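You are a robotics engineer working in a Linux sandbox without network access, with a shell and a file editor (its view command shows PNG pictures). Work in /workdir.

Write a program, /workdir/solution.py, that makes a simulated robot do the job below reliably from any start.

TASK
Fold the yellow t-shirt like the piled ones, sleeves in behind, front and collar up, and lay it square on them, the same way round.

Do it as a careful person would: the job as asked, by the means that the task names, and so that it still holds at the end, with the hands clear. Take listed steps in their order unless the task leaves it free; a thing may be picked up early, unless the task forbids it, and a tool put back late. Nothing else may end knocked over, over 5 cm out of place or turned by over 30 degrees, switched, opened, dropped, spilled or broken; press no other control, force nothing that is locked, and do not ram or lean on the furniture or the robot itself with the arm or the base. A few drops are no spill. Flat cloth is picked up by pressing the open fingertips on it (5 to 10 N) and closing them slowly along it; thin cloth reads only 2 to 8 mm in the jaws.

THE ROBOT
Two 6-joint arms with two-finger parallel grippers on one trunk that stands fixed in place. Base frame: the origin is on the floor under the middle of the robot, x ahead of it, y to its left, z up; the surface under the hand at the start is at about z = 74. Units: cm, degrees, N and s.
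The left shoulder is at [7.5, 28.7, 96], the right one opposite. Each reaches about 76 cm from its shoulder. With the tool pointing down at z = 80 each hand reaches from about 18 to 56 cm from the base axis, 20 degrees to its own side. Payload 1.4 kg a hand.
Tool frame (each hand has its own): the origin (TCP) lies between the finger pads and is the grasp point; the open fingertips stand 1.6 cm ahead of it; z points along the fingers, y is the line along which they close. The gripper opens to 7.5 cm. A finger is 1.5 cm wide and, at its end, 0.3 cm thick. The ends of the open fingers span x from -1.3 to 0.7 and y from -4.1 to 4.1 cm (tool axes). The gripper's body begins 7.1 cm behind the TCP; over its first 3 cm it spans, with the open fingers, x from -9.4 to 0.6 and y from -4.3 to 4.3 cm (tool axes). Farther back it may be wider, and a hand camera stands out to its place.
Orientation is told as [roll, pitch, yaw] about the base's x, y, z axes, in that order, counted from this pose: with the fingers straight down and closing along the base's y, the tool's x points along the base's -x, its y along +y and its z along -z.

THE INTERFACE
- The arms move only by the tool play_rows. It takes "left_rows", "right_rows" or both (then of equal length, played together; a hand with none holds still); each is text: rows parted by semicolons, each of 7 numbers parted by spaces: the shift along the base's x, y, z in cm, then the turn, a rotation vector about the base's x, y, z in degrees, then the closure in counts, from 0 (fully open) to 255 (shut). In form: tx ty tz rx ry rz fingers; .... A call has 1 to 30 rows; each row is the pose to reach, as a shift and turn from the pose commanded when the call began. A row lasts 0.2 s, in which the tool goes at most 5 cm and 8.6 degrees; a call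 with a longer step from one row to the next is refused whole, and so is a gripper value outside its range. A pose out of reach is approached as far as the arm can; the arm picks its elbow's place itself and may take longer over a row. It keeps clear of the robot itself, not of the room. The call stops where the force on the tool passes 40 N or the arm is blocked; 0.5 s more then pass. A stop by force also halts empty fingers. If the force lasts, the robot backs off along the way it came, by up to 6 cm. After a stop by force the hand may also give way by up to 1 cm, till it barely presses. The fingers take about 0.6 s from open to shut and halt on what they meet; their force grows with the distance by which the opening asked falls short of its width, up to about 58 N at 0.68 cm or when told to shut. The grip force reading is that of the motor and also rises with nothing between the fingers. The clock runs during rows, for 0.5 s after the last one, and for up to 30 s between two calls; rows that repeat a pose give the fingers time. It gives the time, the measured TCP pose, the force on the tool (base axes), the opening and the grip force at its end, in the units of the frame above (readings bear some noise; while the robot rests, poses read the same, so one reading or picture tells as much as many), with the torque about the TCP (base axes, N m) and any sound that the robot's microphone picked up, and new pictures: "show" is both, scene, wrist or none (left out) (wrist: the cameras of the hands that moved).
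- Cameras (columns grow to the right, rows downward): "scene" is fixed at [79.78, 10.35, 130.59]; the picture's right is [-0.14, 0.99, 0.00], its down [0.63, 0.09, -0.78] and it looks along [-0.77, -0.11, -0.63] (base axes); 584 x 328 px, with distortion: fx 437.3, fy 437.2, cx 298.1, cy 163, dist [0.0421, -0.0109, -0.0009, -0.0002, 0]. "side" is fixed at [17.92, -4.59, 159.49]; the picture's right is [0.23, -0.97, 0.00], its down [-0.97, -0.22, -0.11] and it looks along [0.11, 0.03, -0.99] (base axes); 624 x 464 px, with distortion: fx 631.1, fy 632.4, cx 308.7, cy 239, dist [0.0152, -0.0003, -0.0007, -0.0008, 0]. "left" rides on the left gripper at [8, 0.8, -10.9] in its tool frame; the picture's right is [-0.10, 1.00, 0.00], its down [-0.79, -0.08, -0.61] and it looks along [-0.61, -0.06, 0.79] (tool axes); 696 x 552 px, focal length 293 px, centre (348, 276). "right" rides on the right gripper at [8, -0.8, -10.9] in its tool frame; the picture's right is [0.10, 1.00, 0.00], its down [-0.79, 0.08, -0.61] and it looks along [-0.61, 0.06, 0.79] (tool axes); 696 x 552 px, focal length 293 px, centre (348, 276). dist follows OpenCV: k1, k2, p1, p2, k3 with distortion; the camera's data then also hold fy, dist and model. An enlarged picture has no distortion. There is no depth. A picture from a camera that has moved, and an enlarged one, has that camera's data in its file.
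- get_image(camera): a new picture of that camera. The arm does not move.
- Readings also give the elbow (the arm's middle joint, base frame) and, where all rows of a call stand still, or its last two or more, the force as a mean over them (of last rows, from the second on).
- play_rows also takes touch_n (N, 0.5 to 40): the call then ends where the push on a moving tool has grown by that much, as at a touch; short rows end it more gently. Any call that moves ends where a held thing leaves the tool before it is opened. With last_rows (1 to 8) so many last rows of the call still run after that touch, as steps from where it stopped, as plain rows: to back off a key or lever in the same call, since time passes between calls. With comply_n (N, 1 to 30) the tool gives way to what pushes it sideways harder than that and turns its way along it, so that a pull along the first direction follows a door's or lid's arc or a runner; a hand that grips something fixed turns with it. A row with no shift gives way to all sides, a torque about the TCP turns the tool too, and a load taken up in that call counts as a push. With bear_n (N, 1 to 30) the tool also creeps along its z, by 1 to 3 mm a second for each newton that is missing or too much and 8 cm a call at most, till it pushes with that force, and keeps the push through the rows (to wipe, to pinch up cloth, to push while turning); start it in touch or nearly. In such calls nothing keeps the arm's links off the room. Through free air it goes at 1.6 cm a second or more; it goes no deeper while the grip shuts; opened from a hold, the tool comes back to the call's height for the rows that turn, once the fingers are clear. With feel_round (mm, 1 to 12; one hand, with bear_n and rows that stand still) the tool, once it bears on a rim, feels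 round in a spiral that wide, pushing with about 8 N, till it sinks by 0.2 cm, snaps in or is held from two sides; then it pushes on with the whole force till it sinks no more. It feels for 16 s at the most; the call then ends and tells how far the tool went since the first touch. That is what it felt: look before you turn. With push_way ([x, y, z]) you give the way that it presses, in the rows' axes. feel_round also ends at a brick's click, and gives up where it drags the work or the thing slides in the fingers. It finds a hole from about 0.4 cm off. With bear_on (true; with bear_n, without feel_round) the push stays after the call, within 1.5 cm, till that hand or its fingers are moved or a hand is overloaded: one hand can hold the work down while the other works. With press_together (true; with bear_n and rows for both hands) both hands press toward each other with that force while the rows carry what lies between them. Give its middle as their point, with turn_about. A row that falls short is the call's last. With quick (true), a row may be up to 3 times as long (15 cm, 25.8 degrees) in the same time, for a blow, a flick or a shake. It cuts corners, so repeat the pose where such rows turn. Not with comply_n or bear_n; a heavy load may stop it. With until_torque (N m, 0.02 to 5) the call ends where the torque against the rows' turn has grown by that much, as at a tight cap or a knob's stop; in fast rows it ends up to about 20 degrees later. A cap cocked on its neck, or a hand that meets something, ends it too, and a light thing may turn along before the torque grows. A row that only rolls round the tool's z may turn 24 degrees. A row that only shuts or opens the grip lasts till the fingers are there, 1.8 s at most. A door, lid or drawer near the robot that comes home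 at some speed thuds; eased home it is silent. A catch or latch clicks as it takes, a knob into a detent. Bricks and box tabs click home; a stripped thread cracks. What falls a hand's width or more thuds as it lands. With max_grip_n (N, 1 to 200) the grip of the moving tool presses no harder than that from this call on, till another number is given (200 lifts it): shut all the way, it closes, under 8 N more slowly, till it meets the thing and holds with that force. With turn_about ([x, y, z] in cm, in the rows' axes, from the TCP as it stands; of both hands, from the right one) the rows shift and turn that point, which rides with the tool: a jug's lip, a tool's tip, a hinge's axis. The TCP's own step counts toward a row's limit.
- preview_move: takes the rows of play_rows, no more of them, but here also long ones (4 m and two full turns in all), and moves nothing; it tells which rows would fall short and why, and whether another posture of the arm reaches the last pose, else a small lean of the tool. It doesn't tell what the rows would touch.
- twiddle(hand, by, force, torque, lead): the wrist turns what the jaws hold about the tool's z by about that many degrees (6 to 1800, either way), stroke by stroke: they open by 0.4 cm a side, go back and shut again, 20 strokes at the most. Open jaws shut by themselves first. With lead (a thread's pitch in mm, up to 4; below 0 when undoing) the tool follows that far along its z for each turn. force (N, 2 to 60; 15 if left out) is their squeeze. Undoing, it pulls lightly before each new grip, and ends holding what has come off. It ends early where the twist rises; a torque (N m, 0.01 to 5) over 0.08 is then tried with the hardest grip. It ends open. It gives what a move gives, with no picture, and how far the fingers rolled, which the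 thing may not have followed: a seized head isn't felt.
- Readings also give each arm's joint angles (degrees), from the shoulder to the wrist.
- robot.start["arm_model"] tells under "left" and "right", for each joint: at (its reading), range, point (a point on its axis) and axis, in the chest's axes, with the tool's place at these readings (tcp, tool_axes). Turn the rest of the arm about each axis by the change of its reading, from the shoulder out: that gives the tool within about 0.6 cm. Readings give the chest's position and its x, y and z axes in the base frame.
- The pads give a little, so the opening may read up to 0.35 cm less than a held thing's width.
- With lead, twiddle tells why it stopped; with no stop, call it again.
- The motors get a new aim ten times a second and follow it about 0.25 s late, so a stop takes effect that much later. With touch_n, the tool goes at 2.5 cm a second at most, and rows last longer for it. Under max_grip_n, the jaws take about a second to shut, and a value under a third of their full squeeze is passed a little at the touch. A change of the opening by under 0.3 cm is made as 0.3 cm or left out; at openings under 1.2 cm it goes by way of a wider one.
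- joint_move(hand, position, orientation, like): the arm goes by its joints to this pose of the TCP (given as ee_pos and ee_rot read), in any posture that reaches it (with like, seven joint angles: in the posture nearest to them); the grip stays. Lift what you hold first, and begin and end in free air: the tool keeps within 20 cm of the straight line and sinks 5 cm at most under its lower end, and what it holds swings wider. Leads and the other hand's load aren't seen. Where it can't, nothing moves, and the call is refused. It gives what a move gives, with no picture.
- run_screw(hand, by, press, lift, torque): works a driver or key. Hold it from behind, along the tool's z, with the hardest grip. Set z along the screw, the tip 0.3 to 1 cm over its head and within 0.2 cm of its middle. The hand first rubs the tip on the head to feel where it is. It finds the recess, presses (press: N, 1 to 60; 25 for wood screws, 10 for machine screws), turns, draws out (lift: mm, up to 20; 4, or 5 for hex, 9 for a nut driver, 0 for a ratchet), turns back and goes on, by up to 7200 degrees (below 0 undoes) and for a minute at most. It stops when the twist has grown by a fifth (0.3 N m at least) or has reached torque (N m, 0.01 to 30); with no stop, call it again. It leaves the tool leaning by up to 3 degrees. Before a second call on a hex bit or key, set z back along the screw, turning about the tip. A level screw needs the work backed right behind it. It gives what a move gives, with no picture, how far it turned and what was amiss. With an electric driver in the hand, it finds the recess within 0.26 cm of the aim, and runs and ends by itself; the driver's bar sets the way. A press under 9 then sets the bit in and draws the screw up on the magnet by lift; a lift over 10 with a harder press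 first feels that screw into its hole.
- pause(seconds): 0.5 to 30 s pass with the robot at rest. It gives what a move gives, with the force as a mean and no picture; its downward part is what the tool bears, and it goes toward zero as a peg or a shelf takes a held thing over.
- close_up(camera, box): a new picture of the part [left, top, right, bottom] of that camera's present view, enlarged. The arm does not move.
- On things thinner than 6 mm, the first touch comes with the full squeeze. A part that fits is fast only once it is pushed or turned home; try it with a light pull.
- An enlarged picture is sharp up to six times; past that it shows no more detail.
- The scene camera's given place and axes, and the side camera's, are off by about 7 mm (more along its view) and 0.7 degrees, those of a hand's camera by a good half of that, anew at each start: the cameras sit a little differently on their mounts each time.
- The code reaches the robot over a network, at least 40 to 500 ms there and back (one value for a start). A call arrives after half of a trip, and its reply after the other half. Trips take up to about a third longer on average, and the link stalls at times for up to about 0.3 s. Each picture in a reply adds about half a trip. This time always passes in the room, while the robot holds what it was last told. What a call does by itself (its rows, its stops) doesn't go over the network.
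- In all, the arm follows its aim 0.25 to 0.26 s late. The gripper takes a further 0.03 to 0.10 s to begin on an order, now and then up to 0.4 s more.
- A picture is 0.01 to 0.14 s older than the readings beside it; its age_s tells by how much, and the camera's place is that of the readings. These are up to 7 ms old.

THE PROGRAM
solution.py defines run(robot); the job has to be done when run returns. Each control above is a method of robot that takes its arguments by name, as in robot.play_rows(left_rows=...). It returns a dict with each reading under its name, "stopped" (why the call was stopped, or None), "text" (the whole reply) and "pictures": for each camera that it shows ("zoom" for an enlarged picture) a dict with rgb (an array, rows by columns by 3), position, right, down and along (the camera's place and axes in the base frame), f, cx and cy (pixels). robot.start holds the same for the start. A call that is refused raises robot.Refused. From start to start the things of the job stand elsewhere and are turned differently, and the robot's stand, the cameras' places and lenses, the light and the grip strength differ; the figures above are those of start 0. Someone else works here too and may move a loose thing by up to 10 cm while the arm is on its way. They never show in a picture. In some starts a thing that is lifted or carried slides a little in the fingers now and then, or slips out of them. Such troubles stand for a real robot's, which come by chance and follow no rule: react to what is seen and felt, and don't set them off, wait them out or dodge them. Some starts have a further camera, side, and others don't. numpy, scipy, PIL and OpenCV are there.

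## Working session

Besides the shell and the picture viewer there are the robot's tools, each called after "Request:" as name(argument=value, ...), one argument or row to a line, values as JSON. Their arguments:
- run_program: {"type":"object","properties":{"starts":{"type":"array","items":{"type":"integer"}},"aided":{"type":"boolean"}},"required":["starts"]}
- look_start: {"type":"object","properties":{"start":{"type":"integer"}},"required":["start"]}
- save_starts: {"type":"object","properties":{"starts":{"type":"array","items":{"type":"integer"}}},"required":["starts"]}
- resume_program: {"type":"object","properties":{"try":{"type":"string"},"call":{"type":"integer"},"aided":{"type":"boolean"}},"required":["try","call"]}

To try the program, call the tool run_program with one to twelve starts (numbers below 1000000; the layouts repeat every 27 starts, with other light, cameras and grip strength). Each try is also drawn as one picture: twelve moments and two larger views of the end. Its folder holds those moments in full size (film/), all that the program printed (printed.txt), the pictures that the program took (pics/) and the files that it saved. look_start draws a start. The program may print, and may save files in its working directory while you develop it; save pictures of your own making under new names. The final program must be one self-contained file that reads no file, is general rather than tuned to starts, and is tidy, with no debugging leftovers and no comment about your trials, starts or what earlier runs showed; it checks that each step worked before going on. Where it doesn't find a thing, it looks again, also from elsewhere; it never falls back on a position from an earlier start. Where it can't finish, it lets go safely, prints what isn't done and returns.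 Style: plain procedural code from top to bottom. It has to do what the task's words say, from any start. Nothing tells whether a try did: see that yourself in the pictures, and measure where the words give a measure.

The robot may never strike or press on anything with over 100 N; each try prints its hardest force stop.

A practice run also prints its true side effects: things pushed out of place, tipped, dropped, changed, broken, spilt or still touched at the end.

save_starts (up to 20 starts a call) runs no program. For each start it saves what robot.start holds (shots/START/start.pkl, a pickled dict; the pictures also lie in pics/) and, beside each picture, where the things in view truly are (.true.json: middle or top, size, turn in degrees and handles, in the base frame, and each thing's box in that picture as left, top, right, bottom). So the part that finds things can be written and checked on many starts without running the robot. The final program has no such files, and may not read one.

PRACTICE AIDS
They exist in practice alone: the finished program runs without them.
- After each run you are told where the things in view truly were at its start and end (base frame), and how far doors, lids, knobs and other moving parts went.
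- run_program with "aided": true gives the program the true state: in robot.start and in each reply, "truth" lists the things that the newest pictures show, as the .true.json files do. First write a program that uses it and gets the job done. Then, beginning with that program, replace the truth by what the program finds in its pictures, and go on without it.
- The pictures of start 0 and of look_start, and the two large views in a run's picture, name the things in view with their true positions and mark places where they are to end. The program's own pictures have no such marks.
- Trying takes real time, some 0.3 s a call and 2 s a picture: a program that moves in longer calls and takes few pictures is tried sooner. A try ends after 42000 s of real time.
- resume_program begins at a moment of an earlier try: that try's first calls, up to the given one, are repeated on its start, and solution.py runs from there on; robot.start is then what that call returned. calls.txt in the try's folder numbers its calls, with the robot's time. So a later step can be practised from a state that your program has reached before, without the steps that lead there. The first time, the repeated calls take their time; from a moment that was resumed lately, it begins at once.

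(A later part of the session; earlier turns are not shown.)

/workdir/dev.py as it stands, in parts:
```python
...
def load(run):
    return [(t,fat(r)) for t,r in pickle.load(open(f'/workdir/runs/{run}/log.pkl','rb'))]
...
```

```bash
cd /workdir; sed -n 420,780p final.py
```

```text
        blob = labels == number
        x, y, _ = on_plane(view, np.argwhere(blob).mean(0)[None, ::-1], TABLE + 1)[0]
        if 8 < x < 80 and abs(y) < 75 and keep(blob):
            found |= blob
    return found


def rim(mask, light, least):
    """Outline pixels of a mask, without those at the picture's border, at something darker or in deep shadow."""
    mask = ndimage.binary_fill_holes(mask)
    contours, _ = cv2.findContours(mask.astype(np.uint8), cv2.RETR_EXTERNAL, cv2.CHAIN_APPROX_NONE)
    if not contours:
        return np.zeros((0, 2))
    pixels = np.vstack([contour[:, 0] for contour in contours])
    slope = np.stack(np.gradient(cv2.GaussianBlur(mask.astype(np.float32), (0, 0), 2))[::-1], -1)
    outward = -slope[pixels[:, 1], pixels[:, 0]]
    outward /= np.linalg.norm(outward, axis=1)[:, None] + 1e-9
    inner, outer = (ndimage.map_coordinates(light, (pixels + reach * outward).T[::-1], order=1, mode="nearest")
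                    for reach in (-4, 5))
    framed = ((pixels > 4) & (pixels < np.array(mask.shape[::-1]) - 5)).all(1)
    return (pixels + 0.5 * outward)[framed & (outer > least * inner) & (outer > DARK + 5)]


def make_view(reply, hand, picture):
    """A hand camera's picture with the inner and the outline pixels of the yellow shirt and of the pile's top."""
    position, axes = read_pose(reply, hand)
    red, yellow, light = colours(picture["rgb"])
    view = {"hand": hand, "picture": picture, "position": position, "axes": axes, "light": light,
            "terms": error_terms(hand, position, axes)}

    def is_yellow(blob):
        strength = np.median(yellow[blob])
        return strength > 0.55 and np.median(red[blob]) < 0.4 * strength

    shirt = blobs(view, (yellow > 0.38) & (red < 0.62 * yellow) & (red > -0.05), is_yellow)
    blue = (red < -0.22) & (yellow < 0.0) & (light > DARK)
    pile = blobs(view, blue, lambda blob: blob.sum() > 400)
    covered = ndimage.maximum_filter(shirt, 11)
    view["shirt"] = np.argwhere(shirt[::3, ::3])[:, ::-1] * 3.0, rim(shirt, light + 255 * blue, 0.72)
    view["pile"] = np.argwhere(pile[::3, ::3])[:, ::-1] * 3.0, rim(pile, light * ~(covered & ~pile), 0.45)
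    return view


def look(hands=HANDS):
    settle()
    return [make_view(state["reply"], hand, state["robot"].get_image(camera=hand)["pictures"][hand]) for hand in hands]


def shows(views, thing):
    return sum(len(view[thing][1]) for view in views) > 150


def points_of(views, thing, z):
    """Inner and outline points of a thing that lies at a height."""
    return [np.vstack([on_plane(view, view[thing][part], z) for view in views]) for part in (0, 1)]


def thinned(items, count):
    return items[np.linspace(0, len(items) - 1, min(count, len(items))).astype(int)]


def fit_outline(polygon, inner, edge, headings):
    """Frame that lays a polygon over the inner and outline points of a thing, and how far most of these miss it."""
    inner, edge = thinned(inner, 150), thinned(edge, 200)

    def misses(frame):
        return np.r_[outside_by(to_local(frame, edge), polygon),
                     np.maximum(outside_by(to_local(frame, inner), polygon), 0)]

    moments = cv2.moments(polygon.astype(np.float32))
    middle = moments["m10"] / moments["m00"] * X
    fits = [least_squares(misses, np.r_[(np.median(inner, 0) - rotation(heading * Z) @ middle)[:2], heading],
                          loss="soft_l1", f_scale=0.3, max_nfev=20, x_scale=[1, 1, 3]) for heading in headings]
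    best = min(fits, key=lambda fit: fit.cost)
    return np.r_[best.x[:2], (best.x[2] + 180) % 360 - 180], np.percentile(abs(best.fun[:len(edge)]), 85)


# ---------------------------------------------------------------- calibration

def tip_pixels(view, errors):
    """Where the two open fingertips should show in a view."""
    picture = view["picture"]
    shift, twist = pose_error(view["terms"], errors)
    tips = view["position"] + shift + np.array([[0.65, -3.95, 1.6], [0.65, 3.95, 1.6]]) @ (twist @ view["axes"]).T
    place, axes = camera(view, errors)
    local = (tips - place) @ axes
    return local[:, :2] / local[:, 2:] * picture["f"] + [picture["cx"], picture["cy"]]


def seen_tip_pixels(views):
    """Where the two open fingertips show in the views of one hand."""
    light = np.max([view["light"] for view in views], 0)
    pixels = []
    for column, row in tip_pixels(views[0], np.zeros(18)).round().astype(int):
        patch = light[row - 30:row + 50, column - 35:column + 35]
        labels, _ = ndimage.label(patch < (np.percentile(patch, 8) + np.percentile(patch, 70)) / 2)
        rows, columns = np.nonzero(labels == np.bincount(labels[-1], labels[-1] > 0).argmax())
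        pixels.append([columns[rows <= rows.min() + 2].mean() + column - 35, rows.min() + row - 30.5])
    return np.array(pixels)


def calibrate(views, frame):
    """Fits both arms' errors and the flat shirt's place and size to its outline; gives its frame if all views agree."""
    samples = []
    for view in views:
        inner, edge = (pixels[outside_by(to_local(frame, on_plane(view, pixels, CLOTH)), SHIRT) < 12]
                       for pixels in view["shirt"])
        if len(edge) > 200:
            samples.append((view, thinned(edge, 60), thinned(inner, 25)))
    own = {hand: [view for view, _, _ in samples if view["hand"] == hand] for hand in HANDS}
    if min(map(len, own.values())) < 2:
        return None
    tips = {hand: seen_tip_pixels(own[hand]) for hand in HANDS}

    def unpack(guess):
        return SHIRT * (1 + 0.02 * guess[3:5]), dict(zip(HANDS, guess[5:].reshape(2, 18) * ERROR_SPREAD))

    def outline_misses(guess):
        outline, errors = unpack(guess)
        for view, edge, inner in samples:
            points = on_plane(view, np.vstack([edge, inner]), CLOTH, errors[view["hand"]])
            miss = outside_by(to_local(guess[:3], points), outline)
            yield miss[:len(edge)], np.maximum(miss[len(edge):], 0)

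    def misses(guess, loose):
        errors = unpack(guess)[1]
        seen = np.concatenate([np.concatenate(pair) for pair in outline_misses(guess)]) / loose
        off = np.ravel([tip_pixels(own[hand][0], errors[hand]) - tips[hand] for hand in HANDS])
        shifts = np.ravel([view["terms"][0] @ errors[view["hand"]][:12] for view, _, _ in samples])
        return np.r_[seen / (1 + 4 * seen ** 2) ** 0.25, off / (1 + off ** 2 / 4) ** 0.25, shifts / 0.9, guess[3:]]

    guess = np.r_[frame, np.zeros(38)]
    for loose in (4.0, 1.2, 0.35):
        guess = least_squares(misses, guess, args=(loose,), max_nfev=25, ftol=1e-4).x
    agreeing = [view for (view, _, _), (edge, _) in zip(samples, outline_misses(guess)) if np.median(abs(edge)) < 0.35]
    if len(agreeing) < len(samples):
        return calibrate(agreeing, guess[:3]) if len(agreeing) == len(samples) - 1 > 5 else None
    state["outline"], state["errors"] = unpack(guess)
    return guess[:3]


# ---------------------------------------------------------------- finding things

def shirt_views(frame):
    """Views of the shirt from both of its sides."""
    x, y, _ = to_base(frame, 20, 0)
    travel(side_by_side(min(x, 44), y, 16, 94, -76))
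    return look()


def survey():
    """Finds the flat shirt and calibrates the arms on it; gives its frame and the views taken."""
    for lookout in (None,) + LOOKOUTS:
        if lookout:
            travel(side_by_side(*lookout, 12, 99.5))
        views = look()
        if not shows(views, "shirt"):
            continue
        frame, _ = fit_outline(SHIRT, *points_of(views, "shirt", CLOTH), (-40, 0, 40))
        x, y, _ = to_base(frame, 20, 0)
        for poses in (side_by_side(28, y, 12, 99.5), side_by_side(x - 4, y, 14, 88.5, -40)):
            travel(poses)
            views += look()
        views += shirt_views(frame)
        frame = calibrate(views, fit_outline(SHIRT, *points_of(views, "shirt", CLOTH), range(0, 360, 45))[0])
        if frame is not None:
            return frame, views
    raise Trouble("the yellow t-shirt wasn't found lying flat, so it is not folded")


def folded_outline(edges):
    """The shirt's outline with what lies beyond its two long edges (side -> distance) folded under."""
    outline = state["outline"]
    points = np.vstack([np.linspace(a, b, 20, endpoint=False) for a, b in zip(outline, np.roll(outline, -1, 0))])
    points = points[(points[:, 1] <= edges[1]) & (points[:, 1] >= -edges[-1])]
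    return cv2.approxPolyDP(points.astype(np.float32), 0.15, True)[:, 0].astype(float)


def near_half(view, part, frame):
    """Inner or outline points on the camera's side of the shirt; a raised fold looks too wide from behind."""
    points = on_plane(view, view["shirt"][part], CLOTH + 0.3)
    return points[np.sign(to_local(frame, view["picture"]["position"])[1]) * to_local(frame, points)[:, 1] > -4]


def fit_shirt(views, frame, edges):
    """The shirt's frame, its long edges near the expected ones, and how far it differs from such a shape."""
    frame, _ = fit_outline(folded_outline(edges), *points_of(views, "shirt", CLOTH + 0.3), [frame[2]])
    inner, edge = (np.vstack([near_half(view, part, frame) for view in views]) for part in (0, 1))
    seen = dict(edges)
    for _ in range(2):
        frame, miss = fit_outline(folded_outline(seen), inner, edge, [frame[2]])
        along, across = to_local(frame, edge).T
        for side, line in edges.items():
            beside = side * across[(along > 4) & (along < 33) & (side * across > 0)]
            if line < UNFOLDED and len(beside):
                seen[side] = np.clip(np.median(beside), line - 2.5, line + 2.5)
    return frame, seen, miss


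def locate(frame, *shapes):
    """Looks at the shirt and fits each of the expected pairs of long edges to it."""
    views = shirt_views(frame)
    for lookout in LOOKOUTS:
        if shows(views, "shirt"):
            return [fit_shirt(views, frame, edges) for edges in shapes]
        travel(side_by_side(*lookout, 12, 99.5))
        views = look()
    raise Trouble("the yellow t-shirt was lost from view and is not on the pile")


def still_there(frame, edges, hand):
    """Whether the part of the shirt under a hand lies where it was last seen."""
    view, = look([hand])
    outlines = [on_plane(view, view["shirt"][1], CLOTH + height) for height in (0, 0.6, 1.2)]
    near = np.linalg.norm(outlines[0] - view["picture"]["position"], axis=1) < 32
    if near.sum() < 50:
        return False
    misses = [abs(outside_by(to_local(frame, points[near]), folded_outline(edges))) for points in outlines]
    return np.percentile(np.min(misses, 0), 80) < 2.5


def pile_views(pile):
    """Two views from the right hand over the pile, with the pile clear of the fingers."""
    views = []
    for yaw in (-65, 15):
        angles = np.array([yaw, 0, 0])
        for _ in range(2):
            tip = to_base(pile, 0, 0, PILE_TOP) + tool_axes(*angles) @ [1.5, 0, -22]
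            tip[0] = max(tip[0], 32)
            tip, angles = postures({"right": (tip, angles)}, {"right": [0.05, 0.1, 0.1]})[0]["right"]
        travel({"right": (tip, tool_axes(*angles), OPEN)})
        views += look(["right"])
    return views


def fit_pile(views, headings=range(0, 360, 45)):
    return fit_outline(PILE, *points_of(views, "pile", PILE_RIM), headings)


def sight_pile(views):
    """The pile's frame, heading toward the collars, if the views show it, and how far its outline misses."""
    return fit_pile(views) if shows(views, "pile") else (None, np.inf)


def find_pile(pile):
    """The pile's frame from close views, once they fit well and confirm the way that it was thought to lie."""
    for lookout in LOOKOUTS:
        for _ in range(2):
            if pile is not None:
                heading = pile[2]
                pile, miss = sight_pile(pile_views(pile))
                if miss < PILE_MISS and abs(pile[2] - heading) < 35:
                    return pile
        travel(side_by_side(*lookout, 12, 99.5))
        pile, _ = sight_pile(look())
    raise Trouble("the pile wasn't found, so the t-shirt is not on it")


def find_top(pile):
    """The frame, near a given one, of whichever shirt lies uppermost on the pile."""
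    views = pile_views(pile)
    tops = [points_of(views, thing, z) for thing, z in (("shirt", PILE_TOP + 1), ("pile", PILE_RIM))
            if shows(views, thing)]
    must(tops, "the pile was lost from view and may be out of its place")
    inner, edge = max(tops, key=lambda top: (outside_by(to_local(pile, top[0]), PILE) < 0).sum())
    return fit_outline(PILE, inner, edge, [pile[2]])[0]


# ---------------------------------------------------------------- handling cloth

def press(hands, gaps, force, **options):
    """Takes the fingers through some openings while they bear on the cloth."""
    paths = {hand: [shifted(aimed_pose(hand), 0, gap) for gap in gaps] for hand in hands}
    if not send(paths, bear_n=force, push_way=[0, 0, -1], **options):
        return False
    for hand in hands:
        position, read = state["aim"][hand]
        state["aim"][hand] = np.r_[position[:2], read_pose(state["reply"], hand)[0][2] - 0.5], read
    return True


def bear_down(plan, gap, force):
    """Sets the fingertips on the cloth at their planned places and presses them on it."""
    must(move({hand: [shifted(pose, 0.4 * Z)] for hand, pose in posed(plan, gap).items()}, 2.5),
         "a hand didn't get down to the cloth, so the job is left undone")
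    for _ in range(3):
        heights = {hand: reached_tip(hand)[2] for hand in plan}
        press(list(plan), [gap] * 4, force)
        if all(state["reply"][hand + "_force"][2] > 7 or heights[hand] - reached_tip(hand)[2] < 0.15 for hand in plan):
            break


def draw(tips, shift):
    """Presses the fingertips on a thing at these places and draws it along the table."""
    wishes = {hand: (tip, np.zeros(3)) for hand, tip in tips.items()}
    plan, _ = postures(wishes, {hand: [0.05, 0.3, 0.1] for hand in tips})
    poses = posed(plan, 3)
    travel({hand: shifted(pose, 6 * Z) for hand, pose in poses.items()})
    bear_down(plan, 3, 7)
    way = shift + DRAW_LAG * unit(shift)
    send({hand: [shifted(aimed_pose(hand), share * way) for share in np.r_[1:10, 9] / 9] for hand in tips},
         bear_n=7, push_way=[0, 0, -1])
    move({hand: [(reached_tip(hand) + up * Z, *poses[hand][1:]) for up in (2, 10)] for hand in tips})


def pinch(grips, hands, gap, wanted):
    """Presses the open fingertips on the cloth and shuts them along it, anew farther in if they hold too little."""
    plan = grips["pinch"]
    middle = (plan["left"][0] + plan["right"][0]) / 2
    for force, enough in ((7.5, wanted), (8.7, 0.5 * wanted), (10, 0.12)):
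        bear_down({hand: plan[hand] for hand in hands}, gap, force)
        if not press(hands, [0], force, max_grip_n=40):
            press(hands, [0], force)
        weak = [hand for hand in hands if thickness(hand) < enough]
        if not weak:
            return
        move({hand: [shifted(aimed_pose(hand), 0.1 * Z, gap)] for hand in hands}, 0.1)
        move({hand: [shifted(posed(plan, gap)[hand], 2 * Z)] for hand in hands})
        plan.update({hand: (plan[hand][0] + 0.8 * unit(middle - plan[hand][0]), plan[hand][1]) for hand in weak})
    raise Trouble("the t-shirt couldn't be pinched, so it is not folded and not on the pile")


def hover(grips, gap):
    first, second = grips["order"]
    poses = posed(grips["pinch"], gap)
    must(travel({first: shifted(poses[first], 7 * Z), second: shifted(poses[second], [2, 20 * SIDE[second], 13])}),
         "the hands didn't get over the t-shirt")


def approach(frame, edges, plan, gap):
    """Brings the hands over the grips that a plan gives, anew if the shirt isn't where it was."""
    grips = plan(frame, edges)
    hover(grips, gap)
    if not still_there(frame, edges, grips["order"][0]):
        (frame, edges, _), = locate(frame, edges)
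        grips = plan(frame, edges)
        hover(grips, gap)
    return frame, edges, grips


def both_hold():
    return min(map(thickness, HANDS)) > 0.08


def follow(route, speed):
    """Moves the hands that hold the shirt through pairs of poses; tells whether they arrived and still hold it."""
    return move({hand: [poses[hand] for poses in route] for hand in HANDS}, speed) and both_hold()


def release(hands=HANDS):
    """Opens the fingers and draws them up off the cloth."""
    poses = {hand: aimed_pose(hand) for hand in hands}
    move({hand: [shifted(pose, 0.3 * Z, 2.5), shifted(pose, 1.5 * (Z - pose[1][:, 2]), 3.5)]
          for hand, pose in poses.items()}, 0.8)
    move({hand: [shifted(pose, [1, 4 * SIDE[hand], 11], 4)] for hand, pose in poses.items()})


def lay_back(grips):
    """Puts the shirt down where it was taken up."""
    move({hand: [shifted(pose, 1.5 * Z)] for hand, pose in posed(grips["pinch"], 0).items()}, 2)
    release()
```

```bash
cd /workdir; sed -n 780,1100p final.py
```

```text
    release()


# ---------------------------------------------------------------- the side folds

def grips_in_turn(tips, heading, side):
    """Postures for two pinches: by the hand of a side alone, then by the other, with the first one leant aside."""
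    first, second = order = HANDS[::side]
    wishes = {first: (tips[first], np.array([heading, -15 * side, 0])), second: (tips[second], heading * X)}
    pair, strain = postures(wishes, {first: [0.15, 0.03, 0.04], second: [0.15, FIRM, 0.04]})
    alone, more = postures({first: (tips[first], pair[first][1] * [1, 0, 1])}, {first: [0.15, FIRM, 0.1]})
    return {"order": order, "pinch": {**pair, **alone}, "aside": pair[first][1], "strain": np.hypot(strain, more)}


def side_grips(frame, side):
    """Grips at both ends of a side's fold line, by whichever hands reach them with more ease."""
    line = dict(zip(HANDS[::side], FOLD_LINE[side]))
    options = [{hand: to_base(frame, along, side * line[hand], CLOTH) for hand, along in zip(hands, SIDE_GRIPS)}
               for hands in (HANDS, HANDS[::-1])]
    return min((grips_in_turn(tips, frame[2], side) for tips in options), key=lambda grips: grips["strain"])


def pinch_in_turn(grips):
    first, second = grips["order"]
    pinch(grips, [first], SIDE_GAP, 0.2)
    poses = posed(grips["pinch"], SIDE_GAP)
    aside = poses[first][0] + 0.8 * Z, tool_axes(*grips["aside"]), 0
    must(move({first: [aside, aside],
               second: [shifted(poses[second], shift) for shift in ([1, 10 * SIDE[second], 8], [0, SIDE[second], 4])]}),
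         "the second hand didn't get over the t-shirt")
    settle(0.5)
    pinch(grips, [second], SIDE_GAP, 0.2)


def side_route(grips, outward, side, drag):
    """The way that lifts a side until its sleeve hangs, and lays the body down over it."""
    inward, height = FOLD_LIFT[side]
    end = drag - SIDE_GAP / 2
    route = []
    for out, up, roll in ((-1.5, 4, 12), (-inward, height, 8), ((end - 5 - inward) / 2, height / 2 + 2.1, 15),
                          (end - 5, 4.2, 25), (end, 0.7, 25)):
        wishes = {hand: (tip + out * outward + up * Z, angles - [0, side * roll, 0])
                  for hand, (tip, angles) in grips["pinch"].items()}
        route.append(posed(postures(wishes, {hand: [0.15, 0.04, 0.1] for hand in HANDS})[0], 0))
    return route


def draw_shirt_near(frame, edges):
    """Draws the flat shirt toward the robot if its shoulders are at the end of the arms' reach; gives its frame."""
    for _ in range(2):
        beyond = to_base(frame, SIDE_GRIPS[1], 0)[0] - FARTHEST_GRIP
        if beyond > 0:
            shift = -(beyond + 5) * X
            draw({hand: to_base(frame, 3.5, SIDE[hand] * 11, CLOTH) for hand in HANDS}, shift)
            (frame, _, _), = locate(frame + shift, edges)
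    return frame


def fold_side(frame, edges, side):
    """Folds one side with its sleeve under the body; gives the shirt's new frame and long edges."""
    for _ in range(3):
        frame, edges, grips = approach(frame, edges, lambda place, _: side_grips(place, side), SIDE_GAP)
        outward = rotation(frame[2] * Z) @ (side * Y)
        drag = np.clip(4 - side * to_base(frame, 20, 0)[1], *FOLD_DRAG[side])
        pinch_in_turn(grips)
        route = side_route(grips, outward, side, drag)
        if follow(route[:2], 3) and follow(route[2:], 2):
            release()
            frame = frame + np.r_[drag * outward[:2], 0]
        else:
            lay_back(grips)
        folded, unfolded = locate(frame, {**edges, side: min(FOLD_LINE[side])}, edges)
        if folded[2] < 2.2:
            return folded[:2]
        frame = min(folded, unfolded, key=lambda fit: fit[2])[0]
    raise Trouble("a sleeve wouldn't fold in, so the t-shirt is not folded and not on the pile")


# ---------------------------------------------------------------- sliding the pile

def left_reach(pile):
    """How far the left hand has to reach to lay the shirt on the pile."""
    return max(np.linalg.norm((to_base(pile, along, HALF_GRIP) - SHOULDER["left"])[:2])
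               for along in (LAID_GRIP, LAID_GRIP + HANG))


def handy_place(pile):
    """The nearest frame, along an arc to the left, where both hands reach over the pile with ease."""
    for shift in range(3, 26):
        places = [np.r_[to_base(pile + [0, 0, turn / 2], 0, shift)[:2], pile[2] + turn] for turn in range(3 * shift)]
        place = next((place for place in places if left_reach(place) < EASY_REACH), None)
        if place is not None:
            return place
    raise Trouble("the pile is out of reach, so the t-shirt is not on it")


def push_line(start, goal, side):
    """Ends of the straight push on one side of the pile that takes it from one frame to another."""
    def turn_error(ends):
        way, arm = (ends[1] - ends[0])[:2], start[:2] - ends[0][:2]
        lead = np.arctan2(way[0] * arm[1] - way[1] * arm[0], way @ arm)
        growth = np.exp(np.linalg.norm(way) * np.linalg.norm(arm) / (arm @ arm + PILE_RADIUS ** 2))
        return abs(np.degrees(2 * np.arctan(growth * np.tan(lead / 2)) - lead) - goal[2] + start[2])

    return min(([to_base(frame, along, side * PILE_SIDE, TABLE + 1.5) for frame in (start, goal)]
                for along in np.arange(-6, 6, 0.25)), key=turn_error)


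def slide(start, goal, side):
    """Pushes the pile at its lowest shirt, with the shut fingers of the right hand."""
    def beside(frame, tip, back=0, up=0):
        angles = np.array([frame[2] - 15, -PUSH_ROLL, 0] if side > 0 else [frame[2] - 75, 0, 12])
        wish = tip + to_base([0, 0, frame[2]], 0, side * back, up), angles
        return posed(postures({"right": wish}, {"right": [0.05, 0.2, 0.1]})[0], 0.5)["right"]

    first, last = push_line(start, goal, side)
    must(travel({"right": beside(start, first, 5, 10)}) and move({"right": [beside(start, first, 3)]}, 2.5),
         "the hand didn't get beside the pile")
    move({"right": [beside(start, first)] + 2 * [beside(goal, last)]}, 1.0)
    tip = aimed_pose("right")[0]
    move({"right": [beside(goal, tip, 3, 0.5), beside(goal, tip, 5, 10)]})


def note_slid(goal):
    """Finds the pile after it was moved toward a goal, and notes how far it went."""
    pile = find_pile(goal)
    state["slid"] += pile - state["pile"]
    state["pile"] = pile


def bring_near():
    """Slides the pile, if need be, until both hands reach over it."""
    for _ in range(3):
        if left_reach(state["pile"]) > FULL_REACH:
            goal = handy_place(state["pile"])
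            slide(state["pile"], goal, -1)
            note_slid(goal)
    must(left_reach(state["pile"]) <= FULL_REACH, "the pile wouldn't slide within reach, so the t-shirt is not on it")


def lack_of_room(pile):
    """How much nearer the pile's fold lies to the robot's platform than the hands and their cameras need."""
    nearest = min(to_base(pile, LAID_GRIP, across)[0] for across in (-HALF_GRIP, HALF_GRIP))
    return NEAREST_GRIP + np.interp(abs(pile[2]), (22, 32), (0, 3.3)) - nearest


def make_room():
    """Draws the pile out a little, if need be, until the hands fit between its fold and the robot's platform."""
    for _ in range(3):
        pile = state["pile"]
        shift = min(lack_of_room(pile), MOST_DRAWN - state["slid"][0]) * X
        if shift[0] > 0.9 or state["slid"][0] > MOST_DRAWN + 0.6:
            draw({"right": to_base(pile, 0, 0, PILE_TOP) + 3 * unit(shift)}, shift)
            note_slid(pile + shift)


def put_back():
    """Slides the pile back to where it stood."""
    pile, home = state["pile"], state["pile"] - state["slid"]
    for _ in range(3):
        aside = to_local(home, pile)[1]
        if np.hypot(aside, (pile - home)[2] / 8) > 2.2:
            park_left()
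            slide(pile, home, np.sign(aside))
            pile = find_top(home)
    must(np.linalg.norm((pile - home)[:2]) < 4.8 and abs(pile - home)[2] < 25, "the pile isn't back in its place")


# ---------------------------------------------------------------- the half fold, onto the pile

def half_grips(frame, edges):
    """Grips side by side across the middle of the strip, with the hands leant apart."""
    middle = (edges[1] - edges[-1]) / 2
    apart = np.clip(edges[1] - middle - HALF_MARGIN, HALF_GRIP - 1, HALF_GRIP)
    fold = np.r_[to_base(frame, HALF_LINE, middle)[:2], frame[2] + HALF_SKEW]
    wishes = {hand: (to_base(fold, 0, SIDE[hand] * apart, CLOTH + 0.6), np.array([fold[2] - 90, 0, pitch]))
              for hand, pitch in zip(HANDS, (-35, 20))}
    plan, _ = postures(wishes, {hand: [0.15, FIRM, 0.04] for hand in HANDS}, pile=state["pile"])
    return {"order": HANDS[::-1], "pinch": plan}


def fold_frame(tips):
    """The frame between two fingertip places, heading toward the collar."""
    x, y, _ = tips["left"] - tips["right"]
    return np.r_[(tips["left"] + tips["right"])[:2] / 2, np.degrees(np.arctan2(-x, y))]


def holding(grips, frame, z, roll=0.0, tuck=1.0):
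    """Poses of the hands that hold the fold taut across a frame, turned inward to keep its edges from spreading."""
    tips = {hand: tip for hand, (tip, _) in grips["pinch"].items()}
    apart = np.linalg.norm(tips["left"] - tips["right"]) / 2 + STRETCH
    yaw = frame[2] - fold_frame(tips)[2]
    wishes = {hand: (to_base(frame, 0, SIDE[hand] * apart, z), angles + [yaw, roll, -SIDE[hand] * tuck * TUCK])
              for hand, (_, angles) in grips["pinch"].items()}
    slack = rotation(frame[2] * Z)[:, :2] * HOLD_SLACK
    return posed(postures(wishes, {hand: [0.12, 0.07, 0.04 + 0.08 * tuck] for hand in HANDS}, slack)[0], 0)


def over_pile(pile, rest):
    """Frame and height of the fold while some length of the shirt is still to be laid on the pile."""
    return np.r_[to_base(pile, LAID_GRIP + rest, 0)[:2], pile[2]], PILE_TOP + 2.2 + 0.9 * rest


def lift_middle(frame, edges):
    """Takes up the strip by its middle so that it hangs in half; gives the grips."""
    for _ in range(3):
        frame, edges, grips = approach(frame, edges, half_grips, HALF_GAP)
        must(move({hand: [shifted(pose, 4 * Z)] for hand, pose in posed(grips["pinch"], HALF_GAP).items()}),
             "the hands didn't get over the t-shirt")
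        settle(0.5)
        pinch(grips, HANDS, HALF_GAP, 0.42)
        fold = fold_frame({hand: tip for hand, (tip, _) in grips["pinch"].items()})
        if follow([holding(grips, fold, CLOTH + 5, tuck=0.3), holding(grips, fold, PILE_TOP + HANG + 1.5)], 2.5):
            return grips
        lay_back(grips)
        (frame, edges, miss), = locate(frame, edges)
        must(miss < 2.5, "the t-shirt slipped from the fingers and is not on the pile")
    raise Trouble("the t-shirt kept slipping from the fingers and is not on the pile")


def carry(grips, pile):
    """Takes the hanging shirt to where it just clears the pile's front."""
    start = fold_frame({hand: aimed_pose(hand)[0] for hand in HANDS})
    goal, z = over_pile(pile, HANG + 1)
    must(follow([holding(grips, start + share * (goal - start), z) for share in (0.33, 0.67, 1)], 2.5),
         "the t-shirt didn't get to the pile")


def laid_miss(views, pile):
    """How far left of the pile's middle the laid shirt's front half lies, and whether a pleat juts out ahead."""
    if not shows(views, "shirt"):
        return 0.0, False
    along, across = to_local(pile, points_of(views, "shirt", PILE_TOP + 1.3)[1]).T
    borders = {side: across[(abs(along - 3.5) < 1.8) & (abs(across - side * PILE_SIDE) < 4)] for side in (-1, 1)}
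    asides = [np.median(border) - side * PILE_SIDE for side, border in borders.items() if len(border) > 15]
    return np.mean(asides or [0.0]), (along > PILE[:, 0].max() + 1).sum() > 10


def lay(grips, aim, tuck):
    """Lays the hanging shirt down and back on a frame, without letting go; gives the way that the hands took."""
    route = [holding(grips, *over_pile(aim, rest), roll, tuck * share)
             for rest, roll, share in ((12.5, 4, 1), (9, 8, 1), (5, 14, 0.6), (2.5, 20, 0.3), (0, 20, 0))]
    must(follow(route, 2) or max(reached_tip(hand)[2] for hand in HANDS) < PILE_TOP + 5.5,
         "the t-shirt wasn't laid down on the pile")
    return route


def stack(grips):
    """Carries the hanging shirt over the pile, checks the pile's place and lays the shirt on it, anew if it is off."""
    carry(grips, state["pile"])
    views = look(["right"])
    if shows(views, "pile"):
        seen, miss = fit_pile(views, [state["pile"][2]])
        if miss < PILE_MISS and np.linalg.norm((seen - state["pile"]) / [1, 1, 4]) > 1.5:
            state["pile"] = seen
            carry(grips, seen)
    aim = state["pile"]
    route = lay(grips, aim, 1)
    for tuck in (0.7, 0.5):
        aside, pleated = laid_miss(look(["right"]), state["pile"])
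        if (abs(aside) < 0.8 and not pleated) or not both_hold():
            break
        aim = np.r_[to_base(aim, 0, -0.8 * aside)[:2], aim[2]]
        must(follow(route[-2::-1] + [holding(grips, *over_pile(aim, HANG + 1), tuck=tuck)], 2.5),
             "the t-shirt couldn't be lifted to lay it anew")
        settle()
        route = lay(grips, aim, tuck)
    release()


def inspect(pile):
    """Measures the folded shirt against the pile and says so if it doesn't lie square on it."""
    park_left()
    views = pile_views(pile)
    must(shows(views, "shirt"), "the t-shirt is not on the pile")
    outline = to_local(pile, points_of(views, "shirt", PILE_TOP + 1)[1])
    low, high = np.percentile(outline, [1, 99], axis=0)
    off = abs(np.r_[low - PILE.min(0), high - PILE.max(0)]).max()
    print(f"The folded t-shirt measures {high[0] - low[0]:.1f} by {high[1] - low[1]:.1f} cm; "
          f"its edges are up to {off:.1f} cm off the pile's.")
    must(off <= 2.5, "the t-shirt doesn't lie square on the pile")


def let_go():
    """Lowers whatever is still held, opens the hands and lifts them clear."""
    poses = {hand: aimed_pose(hand) for hand in HANDS}
    drop = max(min(pose[0][2] for pose in poses.values()) - PILE_TOP - 3, 0)
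    try:
        if min(state["gap"].values()) == 0:
            move({hand: [shifted(pose, -drop * Z)] for hand, pose in poses.items()}, 2)
        low = [hand for hand in HANDS if state["gap"][hand] == 0 or aimed_pose(hand)[0][2] < PILE_TOP + 6]
        if low:
            release(low)
    except state["robot"].Refused:
        print("The hands couldn't be lifted clear.")


def fold_and_stack():
    frame, views = survey()
    edges = {-1: UNFOLDED, 1: UNFOLDED}
    frame = draw_shirt_near(frame, edges)
    for side in (-1, 1):
        frame, edges = fold_side(frame, edges, side)
    state["pile"] = find_pile(sight_pile([view for view in views if view["hand"] == "right"])[0])
    bring_near()
    make_room()
    stack(lift_middle(frame, edges))
    inspect(state["pile"])


def run(robot):
    state.update(robot=robot, reply=robot.start, errors={hand: np.zeros(18) for hand in HANDS},
                 aim={hand: read_pose(robot.start, hand) for hand in HANDS}, gap={hand: OPEN for hand in HANDS},
                 pile=np.zeros(3), slid=np.zeros(3))
    for step in (fold_and_stack, put_back):
        try:
            step()
        except (Trouble, robot.Refused) as trouble:
            print(f"Not done: {trouble}.")
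            let_go()
```

```bash
cd /workdir; sed -n 40,140p runs/031_start1090/trace.txt | cut -c1-330; cat wrapper.py; cat wrap.py
```

```text
    l tip=[43.73 15.26 94.83] rot=[  7.8  -4.4 -76.4] F=[-0.4, -0.6, 0.6] gap=7.49 g=0.0
    r tip=[ 43.42 -16.32  94.38] rot=[-3.4 -2.2 78.1] F=[2.1, 1.3, 1.0] gap=7.49 g=0.1
#22 [after0] pause n=0 t=35.4 real=186
    l tip=[43.65 15.39 94.8 ] rot=[  7.6  -4.1 -77.1] F=[-2.73, 1.08, -1.65] gap=7.49 g=0.1
    r tip=[ 43.43 -16.35  94.36] rot=[-3.4 -2.1 78.7] F=[1.77, 1.33, 1.02] gap=7.49 g=0.0
located [22.83 -0.77 -0.35] [-30.0, 30.0] 0.22
grips ('right', 'left') {'right': array([ -0.,   0., -17.]), 'left': array([ 0., -0.,  9.])} [-0.7  34.   -8.31] 1.263483200555569
#25 [hover1] play_rows n=13 t=39.5 real=195
    l tip=[27.61 10.71 87.84] rot=[-2.9  2.3 -2.7] F=[3.9, -2.2, -0.9] gap=4.09 g=0.1
    r tip=[56.38 -8.99 81.81] rot=[ -0.3 -18.2   3.4] F=[-7.7, -3.6, -0.6] gap=4.09 g=0.1
#26 [hover1] pause n=0 t=41.6 real=198
    l tip=[27.56 10.62 87.83] rot=[-3.   2.3 -2.2] F=[2.68, -1.67, -0.16] gap=4.09 g=0.1
    r tip=[56.47 -8.96 81.77] rot=[ -0.3 -18.3   2.8] F=[-7.08, -3.2, -0.01] gap=4.09 g=0.0
#28 [pinch1] play_rows n=5 t=43.4 real=203
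    r tip=[56.54 -8.93 75.42] rot=[ -0.8 -17.2   2.9] F=[-0.7, -0.2, 1.3] gap=4.09 g=0.0
#29 [pinch1] play_rows n=4 t=45.2 real=243
    r tip=[56.69 -8.89 74.48] rot=[ -0.9 -17.5   2.9] F=[-3.41, -1.17, 5.38] gap=3.83 g=1.1
#30 [pinch1] play_rows n=1 t=47.7 real=296
    r tip=[56.99 -8.77 74.48] rot=[ -0.7 -18.2   2.8] F=[-2.4, -0.5, 7.8] gap=0.33 g=37.5
held right 0.33 37.5
#31 [pinch1] play_rows n=5 t=49.4 real=328
    l tip=[26.72  2.24 83.65] rot=[-4.6  2.7 -2.3] F=[-3.5, 3.4, 0.7] gap=4.09 g=0.0
    r tip=[56.99 -9.19 74.8 ] rot=[ 28.1 -10.5  -3.3] F=[-8.2, -2.5, 1.9] gap=0.3 g=37.1
#32 [pinch1] play_rows n=4 t=50.7 real=356
    l tip=[25.92 -8.63 78.82] rot=[-6.4  2.6 -2.5] F=[-2.9, 5.2, 0.4] gap=4.09 g=0.1
    r tip=[56.82 -9.21 74.94] rot=[33.1 -8.7 -3.6] F=[-7.4, -1.2, 1.2] gap=0.3 g=37.3
#33 [pinch1] pause n=0 t=51.8 real=380
    l tip=[25.85 -8.58 78.8 ] rot=[-6.2  2.8 -2.3] F=[-2.89, 5.06, 0.5] gap=4.09 g=0.1
    r tip=[56.82 -9.2  74.94] rot=[33.1 -8.7 -3.6] F=[-7.3, -1.43, 1.62] gap=0.3 g=36.8
#34 [pinch1] play_rows n=4 t=53.1 real=411
    l tip=[25.75 -9.42 75.41] rot=[-5.7  3.3 -2.3] F=[-3.3, 4.9, 0.7] gap=4.09 g=0.0
#35 [pinch1] play_rows n=4 t=55.1 real=462
    l tip=[25.76 -9.55 74.29] rot=[-6.   3.5 -2.2] F=[-0.4, 1.28, 2.31] gap=4.09 g=0.1
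#36 [pinch1] play_rows n=4 t=57.0 real=522
    l tip=[25.56 -9.65 74.16] rot=[-6.5  4.2 -2.1] F=[0.0, 3.24, 8.56] gap=4.06 g=0.0
#37 [pinch1] play_rows n=1 t=59.5 real=593
    l tip=[25.37 -9.84 74.15] rot=[-7.   4.8 -2.1] F=[-0.8, 3.7, 8.7] gap=0.36 g=36.7
held left 0.36 36.7
#38 [way1_1] play_rows n=5 t=61.5 real=652
    l tip=[25.66 -4.52 81.69] rot=[-9.  2. -1.] F=[2.7, -2.5, -1.5] gap=0.36 g=35.9
    r tip=[56.6  -3.47 81.3 ] rot=[ 26.  -18.4  -5.6] F=[1.0, -0.3, -1.7] gap=0.3 g=36.9
#39 [way1_1] play_rows n=5 t=63.3 real=702
    l tip=[25.98  4.08 89.76] rot=[-5.7  1.  -1.1] F=[2.6, -2.8, -1.1] gap=0.36 g=36.3
    r tip=[56.8   5.33 89.95] rot=[ 36.2 -20.1 -11.4] F=[0.5, 0.3, 1.3] gap=0.3 g=36.7
#40 [way1_2] play_rows n=7 t=65.4 real=744
    l tip=[25.71 -4.13 82.09] rot=[-6.9  1.8 -2. ] F=[-3.2, 3.5, 0.0] gap=0.36 g=36.7
    r tip=[56.39 -3.91 81.45] rot=[ 29.9 -15.9  -7.5] F=[8.1, 2.8, -1.7] gap=0.3 g=36.8
#41 [way1_2] play_rows n=7 t=67.4 real=788
    l tip=[ 25.9  -13.46  74.99] rot=[-7.8  1.9 -1.9] F=[-3.6, 5.8, 1.0] gap=0.36 g=36.7
    r tip=[ 56.71 -12.96  74.89] rot=[ 33.9 -15.9  -8.5] F=[-2.7, 0.7, 2.5] gap=0.3 g=36.9
#42 [open1] play_rows n=6 t=69.2 real=825
    l tip=[ 25.92 -13.56  77.29] rot=[-7.9  2.5 -1.6] F=[3.2, -3.5, -1.4] gap=3.53 g=0.1
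    r tip=[ 56.39 -13.61  77.16] rot=[ 34.9 -16.4  -8.5] F=[5.7, 0.1, -2.0] gap=3.5 g=0.0
#43 [open1] play_rows n=4 t=71.0 real=828
    l tip=[26.61 -9.73 85.48] rot=[-7.6  2.5 -0.8] F=[-0.5, -0.9, -2.2] gap=3.93 g=0.1
    r tip=[ 57.86 -17.15  85.33] rot=[ 33.8 -16.3  -8.3] F=[-0.9, 0.5, -2.3] gap=4.12 g=0.0
#44 [after1] play_rows n=14 t=74.5 real=836
    l tip=[42.56  8.91 93.55] rot=[  6.6  -5.7 -76.4] F=[5.4, -4.6, 2.1] gap=7.33 g=0.1
    r tip=[ 42.88 -22.47  93.61] rot=[-0.5 -1.3 78. ] F=[4.7, 0.9, 1.6] gap=7.46 g=0.0
#45 [after1] pause n=0 t=76.6 real=840
    l tip=[42.57  8.93 93.5 ] rot=[  6.6  -5.5 -77.1] F=[5.22, -3.93, 1.46] gap=7.33 g=0.0
    r tip=[ 42.9  -22.58  93.59] rot=[-0.6 -0.9 78.4] F=[4.62, 1.17, 0.91] gap=7.46 g=0.2
located [23.27 -6.81  0.03] [-7.93, 30.0] 0.34 other 6.6
grips ('left', 'right') {'left': array([ -0.,  -0., -20.]), 'right': array([-1.,  0.,  9.])} [  0.31 -33.21  -5.83] 1.676718053803712
#48 [hover2] play_rows n=13 t=80.7 real=851
    l tip=[57.61  1.83 81.41] rot=[ -3.9 -30.1  -0.8] F=[-5.4, 3.5, -0.7] gap=3.96 g=0.1
    r tip=[ 28.06 -17.76  86.99] rot=[-0.2  9.2  3.3] F=[3.1, 1.8, -0.3] gap=3.96 g=0.1
#49 [hover2] pause n=0 t=82.9 real=855 STOP=stopped (left hand): the force on the tool passed its limit at 40 N (the readings are from after the stop); the commanded pose is now the measured one
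    l tip=[54.74  3.39 77.68] rot=[  0.2 -22.9  -2. ] F=[-10.59, 6.46, -1.36] gap=3.96 g=0.1
    r tip=[ 28.07 -17.69  86.95] rot=[-0.2  9.   2.5] F=[3.53, 0.99, -0.52] gap=3.96 g=0.1
#51 [pinch2] play_rows n=5 t=84.7 real=893
    l tip=[54.43  3.44 73.28] rot=[  0.5 -21.2  -2.6] F=[-2.6, 1.3, 28.7] gap=3.93 g=0.1
#52 [pinch2] play_rows n=4 t=86.3 real=967 STOP=stopped in row 4 (left hand): the force on the tool passed its limit at 40 N (the readings are from after the stop); the commanded pose is now the mea
    l tip=[54.83  3.24 74.15] rot=[  0.  -22.   -2.5] F=[-9.33, 5.52, 17.95] gap=3.96 g=0.1
#53 [pinch2] pause n=0 t=87.4 real=1007
    l tip=[54.83  3.24 74.16] rot=[  0.  -22.   -2.5] F=[4.91, -3.16, 5.49] gap=3.96 g=0.1
    r tip=[ 28.07 -17.7   86.95] rot=[-0.2  9.   2.5] F=[1.4, 0.69, 0.19] gap=3.96 g=0.1
#54 [pinch2] play_rows n=1 t=89.9 real=1097
    l tip=[54.82  2.9  73.92] rot=[ -0.8 -22.2  -2.5] F=[-7.2, 2.8, 6.8] gap=0.3 g=37.5
held left 0.3 37.5
#55 [pinch2] play_rows n=5 t=91.5 real=1138
    l tip=[56.56  3.1  74.44] rot=[-24.5 -16.1   2.9] F=[0.0, -0.7, 1.5] gap=0.26 g=35.9
    r tip=[ 27.2  -10.59  83.26] rot=[-0.6  9.   3.3] F=[-2.6, -1.8, 0.8] gap=3.96 g=0.0
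#56 [pinch2] play_rows n=5 t=93.0 real=1173
    l tip=[57.47  2.46 74.79] rot=[-34.5 -14.1   3.4] F=[-7.3, 1.9, 1.0] gap=0.26 g=35.9
    r tip=[26.29  1.39 77.85] rot=[0.  8.3 3.3] F=[-2.6, -2.0, 0.9] gap=3.96 g=0.2
#57 [pinch2] pause n=0 t=94.1 real=1191
    l tip=[57.47  2.46 74.78] rot=[-34.5 -14.1   3.4] F=[-7.27, 2.09, 1.12] gap=0.26 g=36.3
    r tip=[26.3   1.44 77.84] rot=[-0.1  8.3  3. ] F=[-2.79, -3.4, 1.15] gap=3.96 g=0.1
#58 [pinch2] play_rows n=4 t=95.5 real=1220
    r tip=[25.94  1.93 74.8 ] rot=[-0.7  9.3  2.9] F=[-2.1, -4.0, 6.9] gap=3.96 g=0.0
#59 [pinch2] play_rows n=4 t=96.8 real=1259
    r tip=[25.91  1.93 74.76] rot=[-0.7  9.4  2.9] F=[-1.05, -4.26, 8.81] gap=3.96 g=0.1
#60 [pinch2] play_rows n=1 t=98.8 real=1321
    r tip=[25.76  2.32 74.75] rot=[ 0.2 10.   2.7] F=[2.6, 1.5, 10.2] gap=0.3 g=37.5
held right 0.3 37.5
#61 [way2_1] play_rows n=6 t=101.0 real=1379
    l tip=[56.05 -4.83 81.22] rot=[-33.5 -24.5  10.6] F=[2.7, -1.9, -0.6] gap=0.26 g=36.0
    r tip=[26.6  -4.41 81.71] rot=[-1.8  6.3  1.3] F=[4.1, 2.3, -1.0] gap=0.3 g=36.9
#62 [way2_1] play_rows n=5 t=102.5 real=1413
    l tip=[ 57.46 -14.67  88.42] rot=[-49.5 -26.   19.6] F=[-7.3, 5.7, -1.5] gap=0.26 g=36.7
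import sys; sys.path.insert(0,'/workdir')
from wrap import *
def main(robot):
    F.run(robot)
def run(robot): guarded(main,robot)
"""Logging hooks around final.py for practice runs."""
import final as F, numpy as np
from dev import *
N={'n':0}
def hook(name,before=None,after=None):
    f=getattr(F,name)
    def g(*a,**k):
        if before: before(*a,**k)
        r=f(*a,**k)
        if after: after(r,*a,**k)
        return r
    setattr(F,name,g)
def step(*a): N['n']+=1; N['f']=0
def fol(*a): N['f']+=1; tag(f"way{N['n']}_{N['f']}")
def show(p): return ' '.join(f"{h[0]} {v[0]} {F.Rotation.from_matrix(v[1]@F.DOWN).as_euler('ZXY',degrees=True).round()}" for h,v in p.items())
hook('survey',lambda:(N.update(n=0),tag('survey')),lambda r:say('frame',r[0]))
hook('fold_side',step); hook('lift_middle',step)
hook('hover',lambda *a:tag(f"hover{N['n']}")); hook('pinch',lambda *a:tag(f"pinch{N['n']}"))
hook('pinch',None,lambda r,g,hs,*a:[say('held',h,F.thickness(h),F.state['reply'][h+'_grasp_force']) for h in hs])
hook('follow',fol,lambda r,*a:r or say('FOLLOW FAILED'))
hook('release',lambda *a:tag(f"open{N['n']}")); hook('lay_back',lambda *a:say('LAY BACK'))
hook('locate',lambda *a:tag(f"after{N['n']}"),lambda r,*a:say('located',r[0][0],[-round(float(r[0][1][-1]),2),round(float(r[0][1][1]),2)],round(r[0][2],2),*[f'other {x[2]:.1f}' for x in r[1:]]))
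hook('still_there',None,lambda r,*a:r or say('MOVED?'))
hook('find_pile',lambda *a:tag('pile'))
hook('fit_pile',None,lambda r,*a:say('pilefit',r[0],round(r[1],2)))
hook('carry',None,lambda *a:tag('over3'))
hook('holding',None,lambda r,*a,**k:say('lay',show(r)))
hook('inspect',lambda *a:tag('after3'))
def tp(): 
    return [np.r_[truth(c)['centre'],truth(c)['yaw']+90] for c in('blue','red') if truth(c)]
hook('slide',lambda a,b,s:(tag('slide%d'%s),say('slide',a,b,s,'true',*tp())))
hook('find_top',lambda *a:tag('end'),lambda r,*a:say('top',r,'true',*tp()))
hook('inspect',None,lambda *a:say('Y',{k:v for k,v in (truth('yellow') or {}).items() if k not in('box','name')}))
hook('draw',lambda t,s:(tag('draw'),say('draw',t,s,'true',*tp())))
hook('note_slid',None,lambda *a:say('slid',F.state['slid'],'true',*tp()))
for nm in('side_grips','half_grips'): hook(nm,None,lambda r,*a:say('grips',r['order'],{h:v[1].round() for h,v in r['pinch'].items()},r.get('aside'),r.get('strain')))
hook('laid_miss',None,lambda r,*a:say('laidmiss',round(r[0],2),r[1]))
hook('lay',None,lambda *a:tag('laid'))
```

```bash
cd /workdir; cat dev.py | head -80; python3 - <<'E'
import pickle
L=pickle.load(open('runs/031_start1090/log.pkl','rb'))
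print(type(L),len(L))
for i in range(44,56):
    e=L[i]
    print(i,type(e), e.keys() if isinstance(e,dict) else [type(x) for x in e])
    break
E
```

```text
import os, pickle, time, copy, glob, traceback
import numpy as np, cv2
import final as core
from final import state, HANDS
np.set_printoptions(precision=2,suppress=True,linewidth=170)
D={'tag':'','log':[],'n':0}
def tag(t): D['tag']=t
def say(*a):
    open('trace.txt','a').write(' '.join(str(x) for x in a)+'\n')
def claim(name):
    os.makedirs('/tmp/claim',exist_ok=True)
    for i in range(100):
        try: os.mkdir(f'/tmp/claim/{name}_{i}'); return i
        except FileExistsError: pass
def slim(r):
    r=dict(r)
    if r.get('pictures'):
        r['pictures']={k:{**v,'rgb':cv2.imencode('.jpg',v['rgb'],[1,96,cv2.IMWRITE_JPEG_SAMPLING_FACTOR,cv2.IMWRITE_JPEG_SAMPLING_FACTOR_444])[1]} for k,v in r['pictures'].items()}
    return r
def fat(r):
    r=dict(r)
    if r.get('pictures'): r['pictures']={k:{**v,'rgb':cv2.imdecode(v['rgb'],1)} for k,v in r['pictures'].items()}
    return r
class Logged:
    def __init__(s,robot):
        s.r=robot; s.start=robot.start; s.Refused=robot.Refused; D['t0']=time.time(); D['last']=robot.start
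        D['log'].append(('start',slim(robot.start)))
    def __getattr__(s,name):
        def call(**k):
            r=getattr(s.r,name)(**k); D['n']+=1
            if 'left_ee_pos' in r:
                D['last']=r
                t=f"#{D['n']} [{D['tag']}] {name} n={max([len(v.split(';')) for a,v in k.items() if a.endswith('t_rows')]+[0])} t={r['time']} real={time.time()-D['t0']:.0f}"+(f" STOP={r['stopped'][:150]}" if r['stopped'] else '')
                for h in HANDS:
                    if h+'_rows' in k or name!='play_rows':
                        tip=core.tip_pose(h,*core.read_pose(r,h))[0]
                        t+=f"\n    {h[0]} tip={tip} rot={np.round(r[h+'_ee_rot'],1)} F={r.get(h+'_mean force',r[h+'_force'])} gap={r[h+'_finger_gap']} g={r[h+'_grasp_force']}"
                t+=''.join('\n    ! '+l[:260] for l in r.get('text','').split('\n') if any(w in l for w in ('reach','sound','left the','heard','slid','slip')))
                say(t)
            D['log'].append((D['tag'],slim({**D['last'],**r,'pictures':r.get('pictures',{})})))
            return r
        return call
def truth(name,r=None):
    for r in ([r] if r else [x for _,x in D['log'][::-1]]):
        for x in r.get('truth') or []:
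            if name in x['name']: return x
def snap(t,cams=('scene',)):
    old=D['tag']; tag(t)
    for c in cams:
        if c in state['robot'].start['pictures']: state['robot'].get_image(camera=c)
    tag(old)
def dump():
    pickle.dump(D['log'],open('log.pkl','wb'))
    pickle.dump({k:v for k,v in state.items() if k not in('robot','reply')},open('state.pkl','wb'))
def load(run):
    return [(t,fat(r)) for t,r in pickle.load(open(f'/workdir/runs/{run}/log.pkl','rb'))]
def guarded(fn,robot):
    try: fn(Logged(robot))
    except Exception: say(traceback.format_exc()); print(D['tag'],traceback.format_exc().strip().split('\n')[-1][:100])
    dump()
<class 'list'> 137
44 <class 'tuple'> [<class 'str'>, <class 'dict'>]
```

```bash
cd /workdir; ls runs/029_start1009; cat runs/029_start1009/calls.txt | cut -c1-200 | sed -n 40,70p; grep -l "STOP" runs/*/trace.txt | xargs grep -c STOP
```

```text
cal.pkl
calls.txt
film
film.png
pics
printed.txt
solution.py
40 76.0 s play_rows
41 78.3 s play_rows
42 80.4 s play_rows
43 82.7 s play_rows
44 86.7 s play_rows
45 89.0 s pause
46 89.4 s get_image
47 90.1 s get_image
48 94.2 s play_rows
49 96.2 s pause
50 96.6 s get_image
51 98.7 s play_rows
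52 100.4 s play_rows
53 102.7 s play_rows
54 104.6 s play_rows
55 106.3 s play_rows
56 107.8 s pause
57 109.4 s play_rows
58 111.1 s play_rows
59 113.9 s play_rows
60 116.4 s play_rows
61 118.4 s play_rows
62 120.7 s play_rows
63 122.8 s play_rows
64 124.8 s play_rows
65 127.0 s play_rows
66 130.9 s play_rows
67 133.3 s pause
68 133.7 s get_image
69 134.3 s get_image
70 140.1 s play_rows
runs/007_start0/trace.txt:7
runs/007_start126/trace.txt:2
runs/007_start14/trace.txt:3
runs/007_start153/trace.txt:1
runs/007_start18/trace.txt:1
runs/007_start27/trace.txt:2
runs/007_start3/trace.txt:3
runs/007_start54/trace.txt:4
runs/007_start57/trace.txt:1
runs/007_start81/trace.txt:4
runs/010_start22/trace.txt:1
runs/016_start11/trace.txt:1
runs/016_start15/trace.txt:2
runs/016_start21/trace.txt:1
runs/016_start25/trace.txt:1
runs/016_start26/trace.txt:1
runs/016_start3/trace.txt:1
runs/016_start7/trace.txt:1
runs/016_start8/trace.txt:1
runs/018_start10/trace.txt:2
runs/018_start12/trace.txt:1
runs/018_start8/trace.txt:1
runs/021_start10/trace.txt:1
runs/031_start1090/trace.txt:2
```

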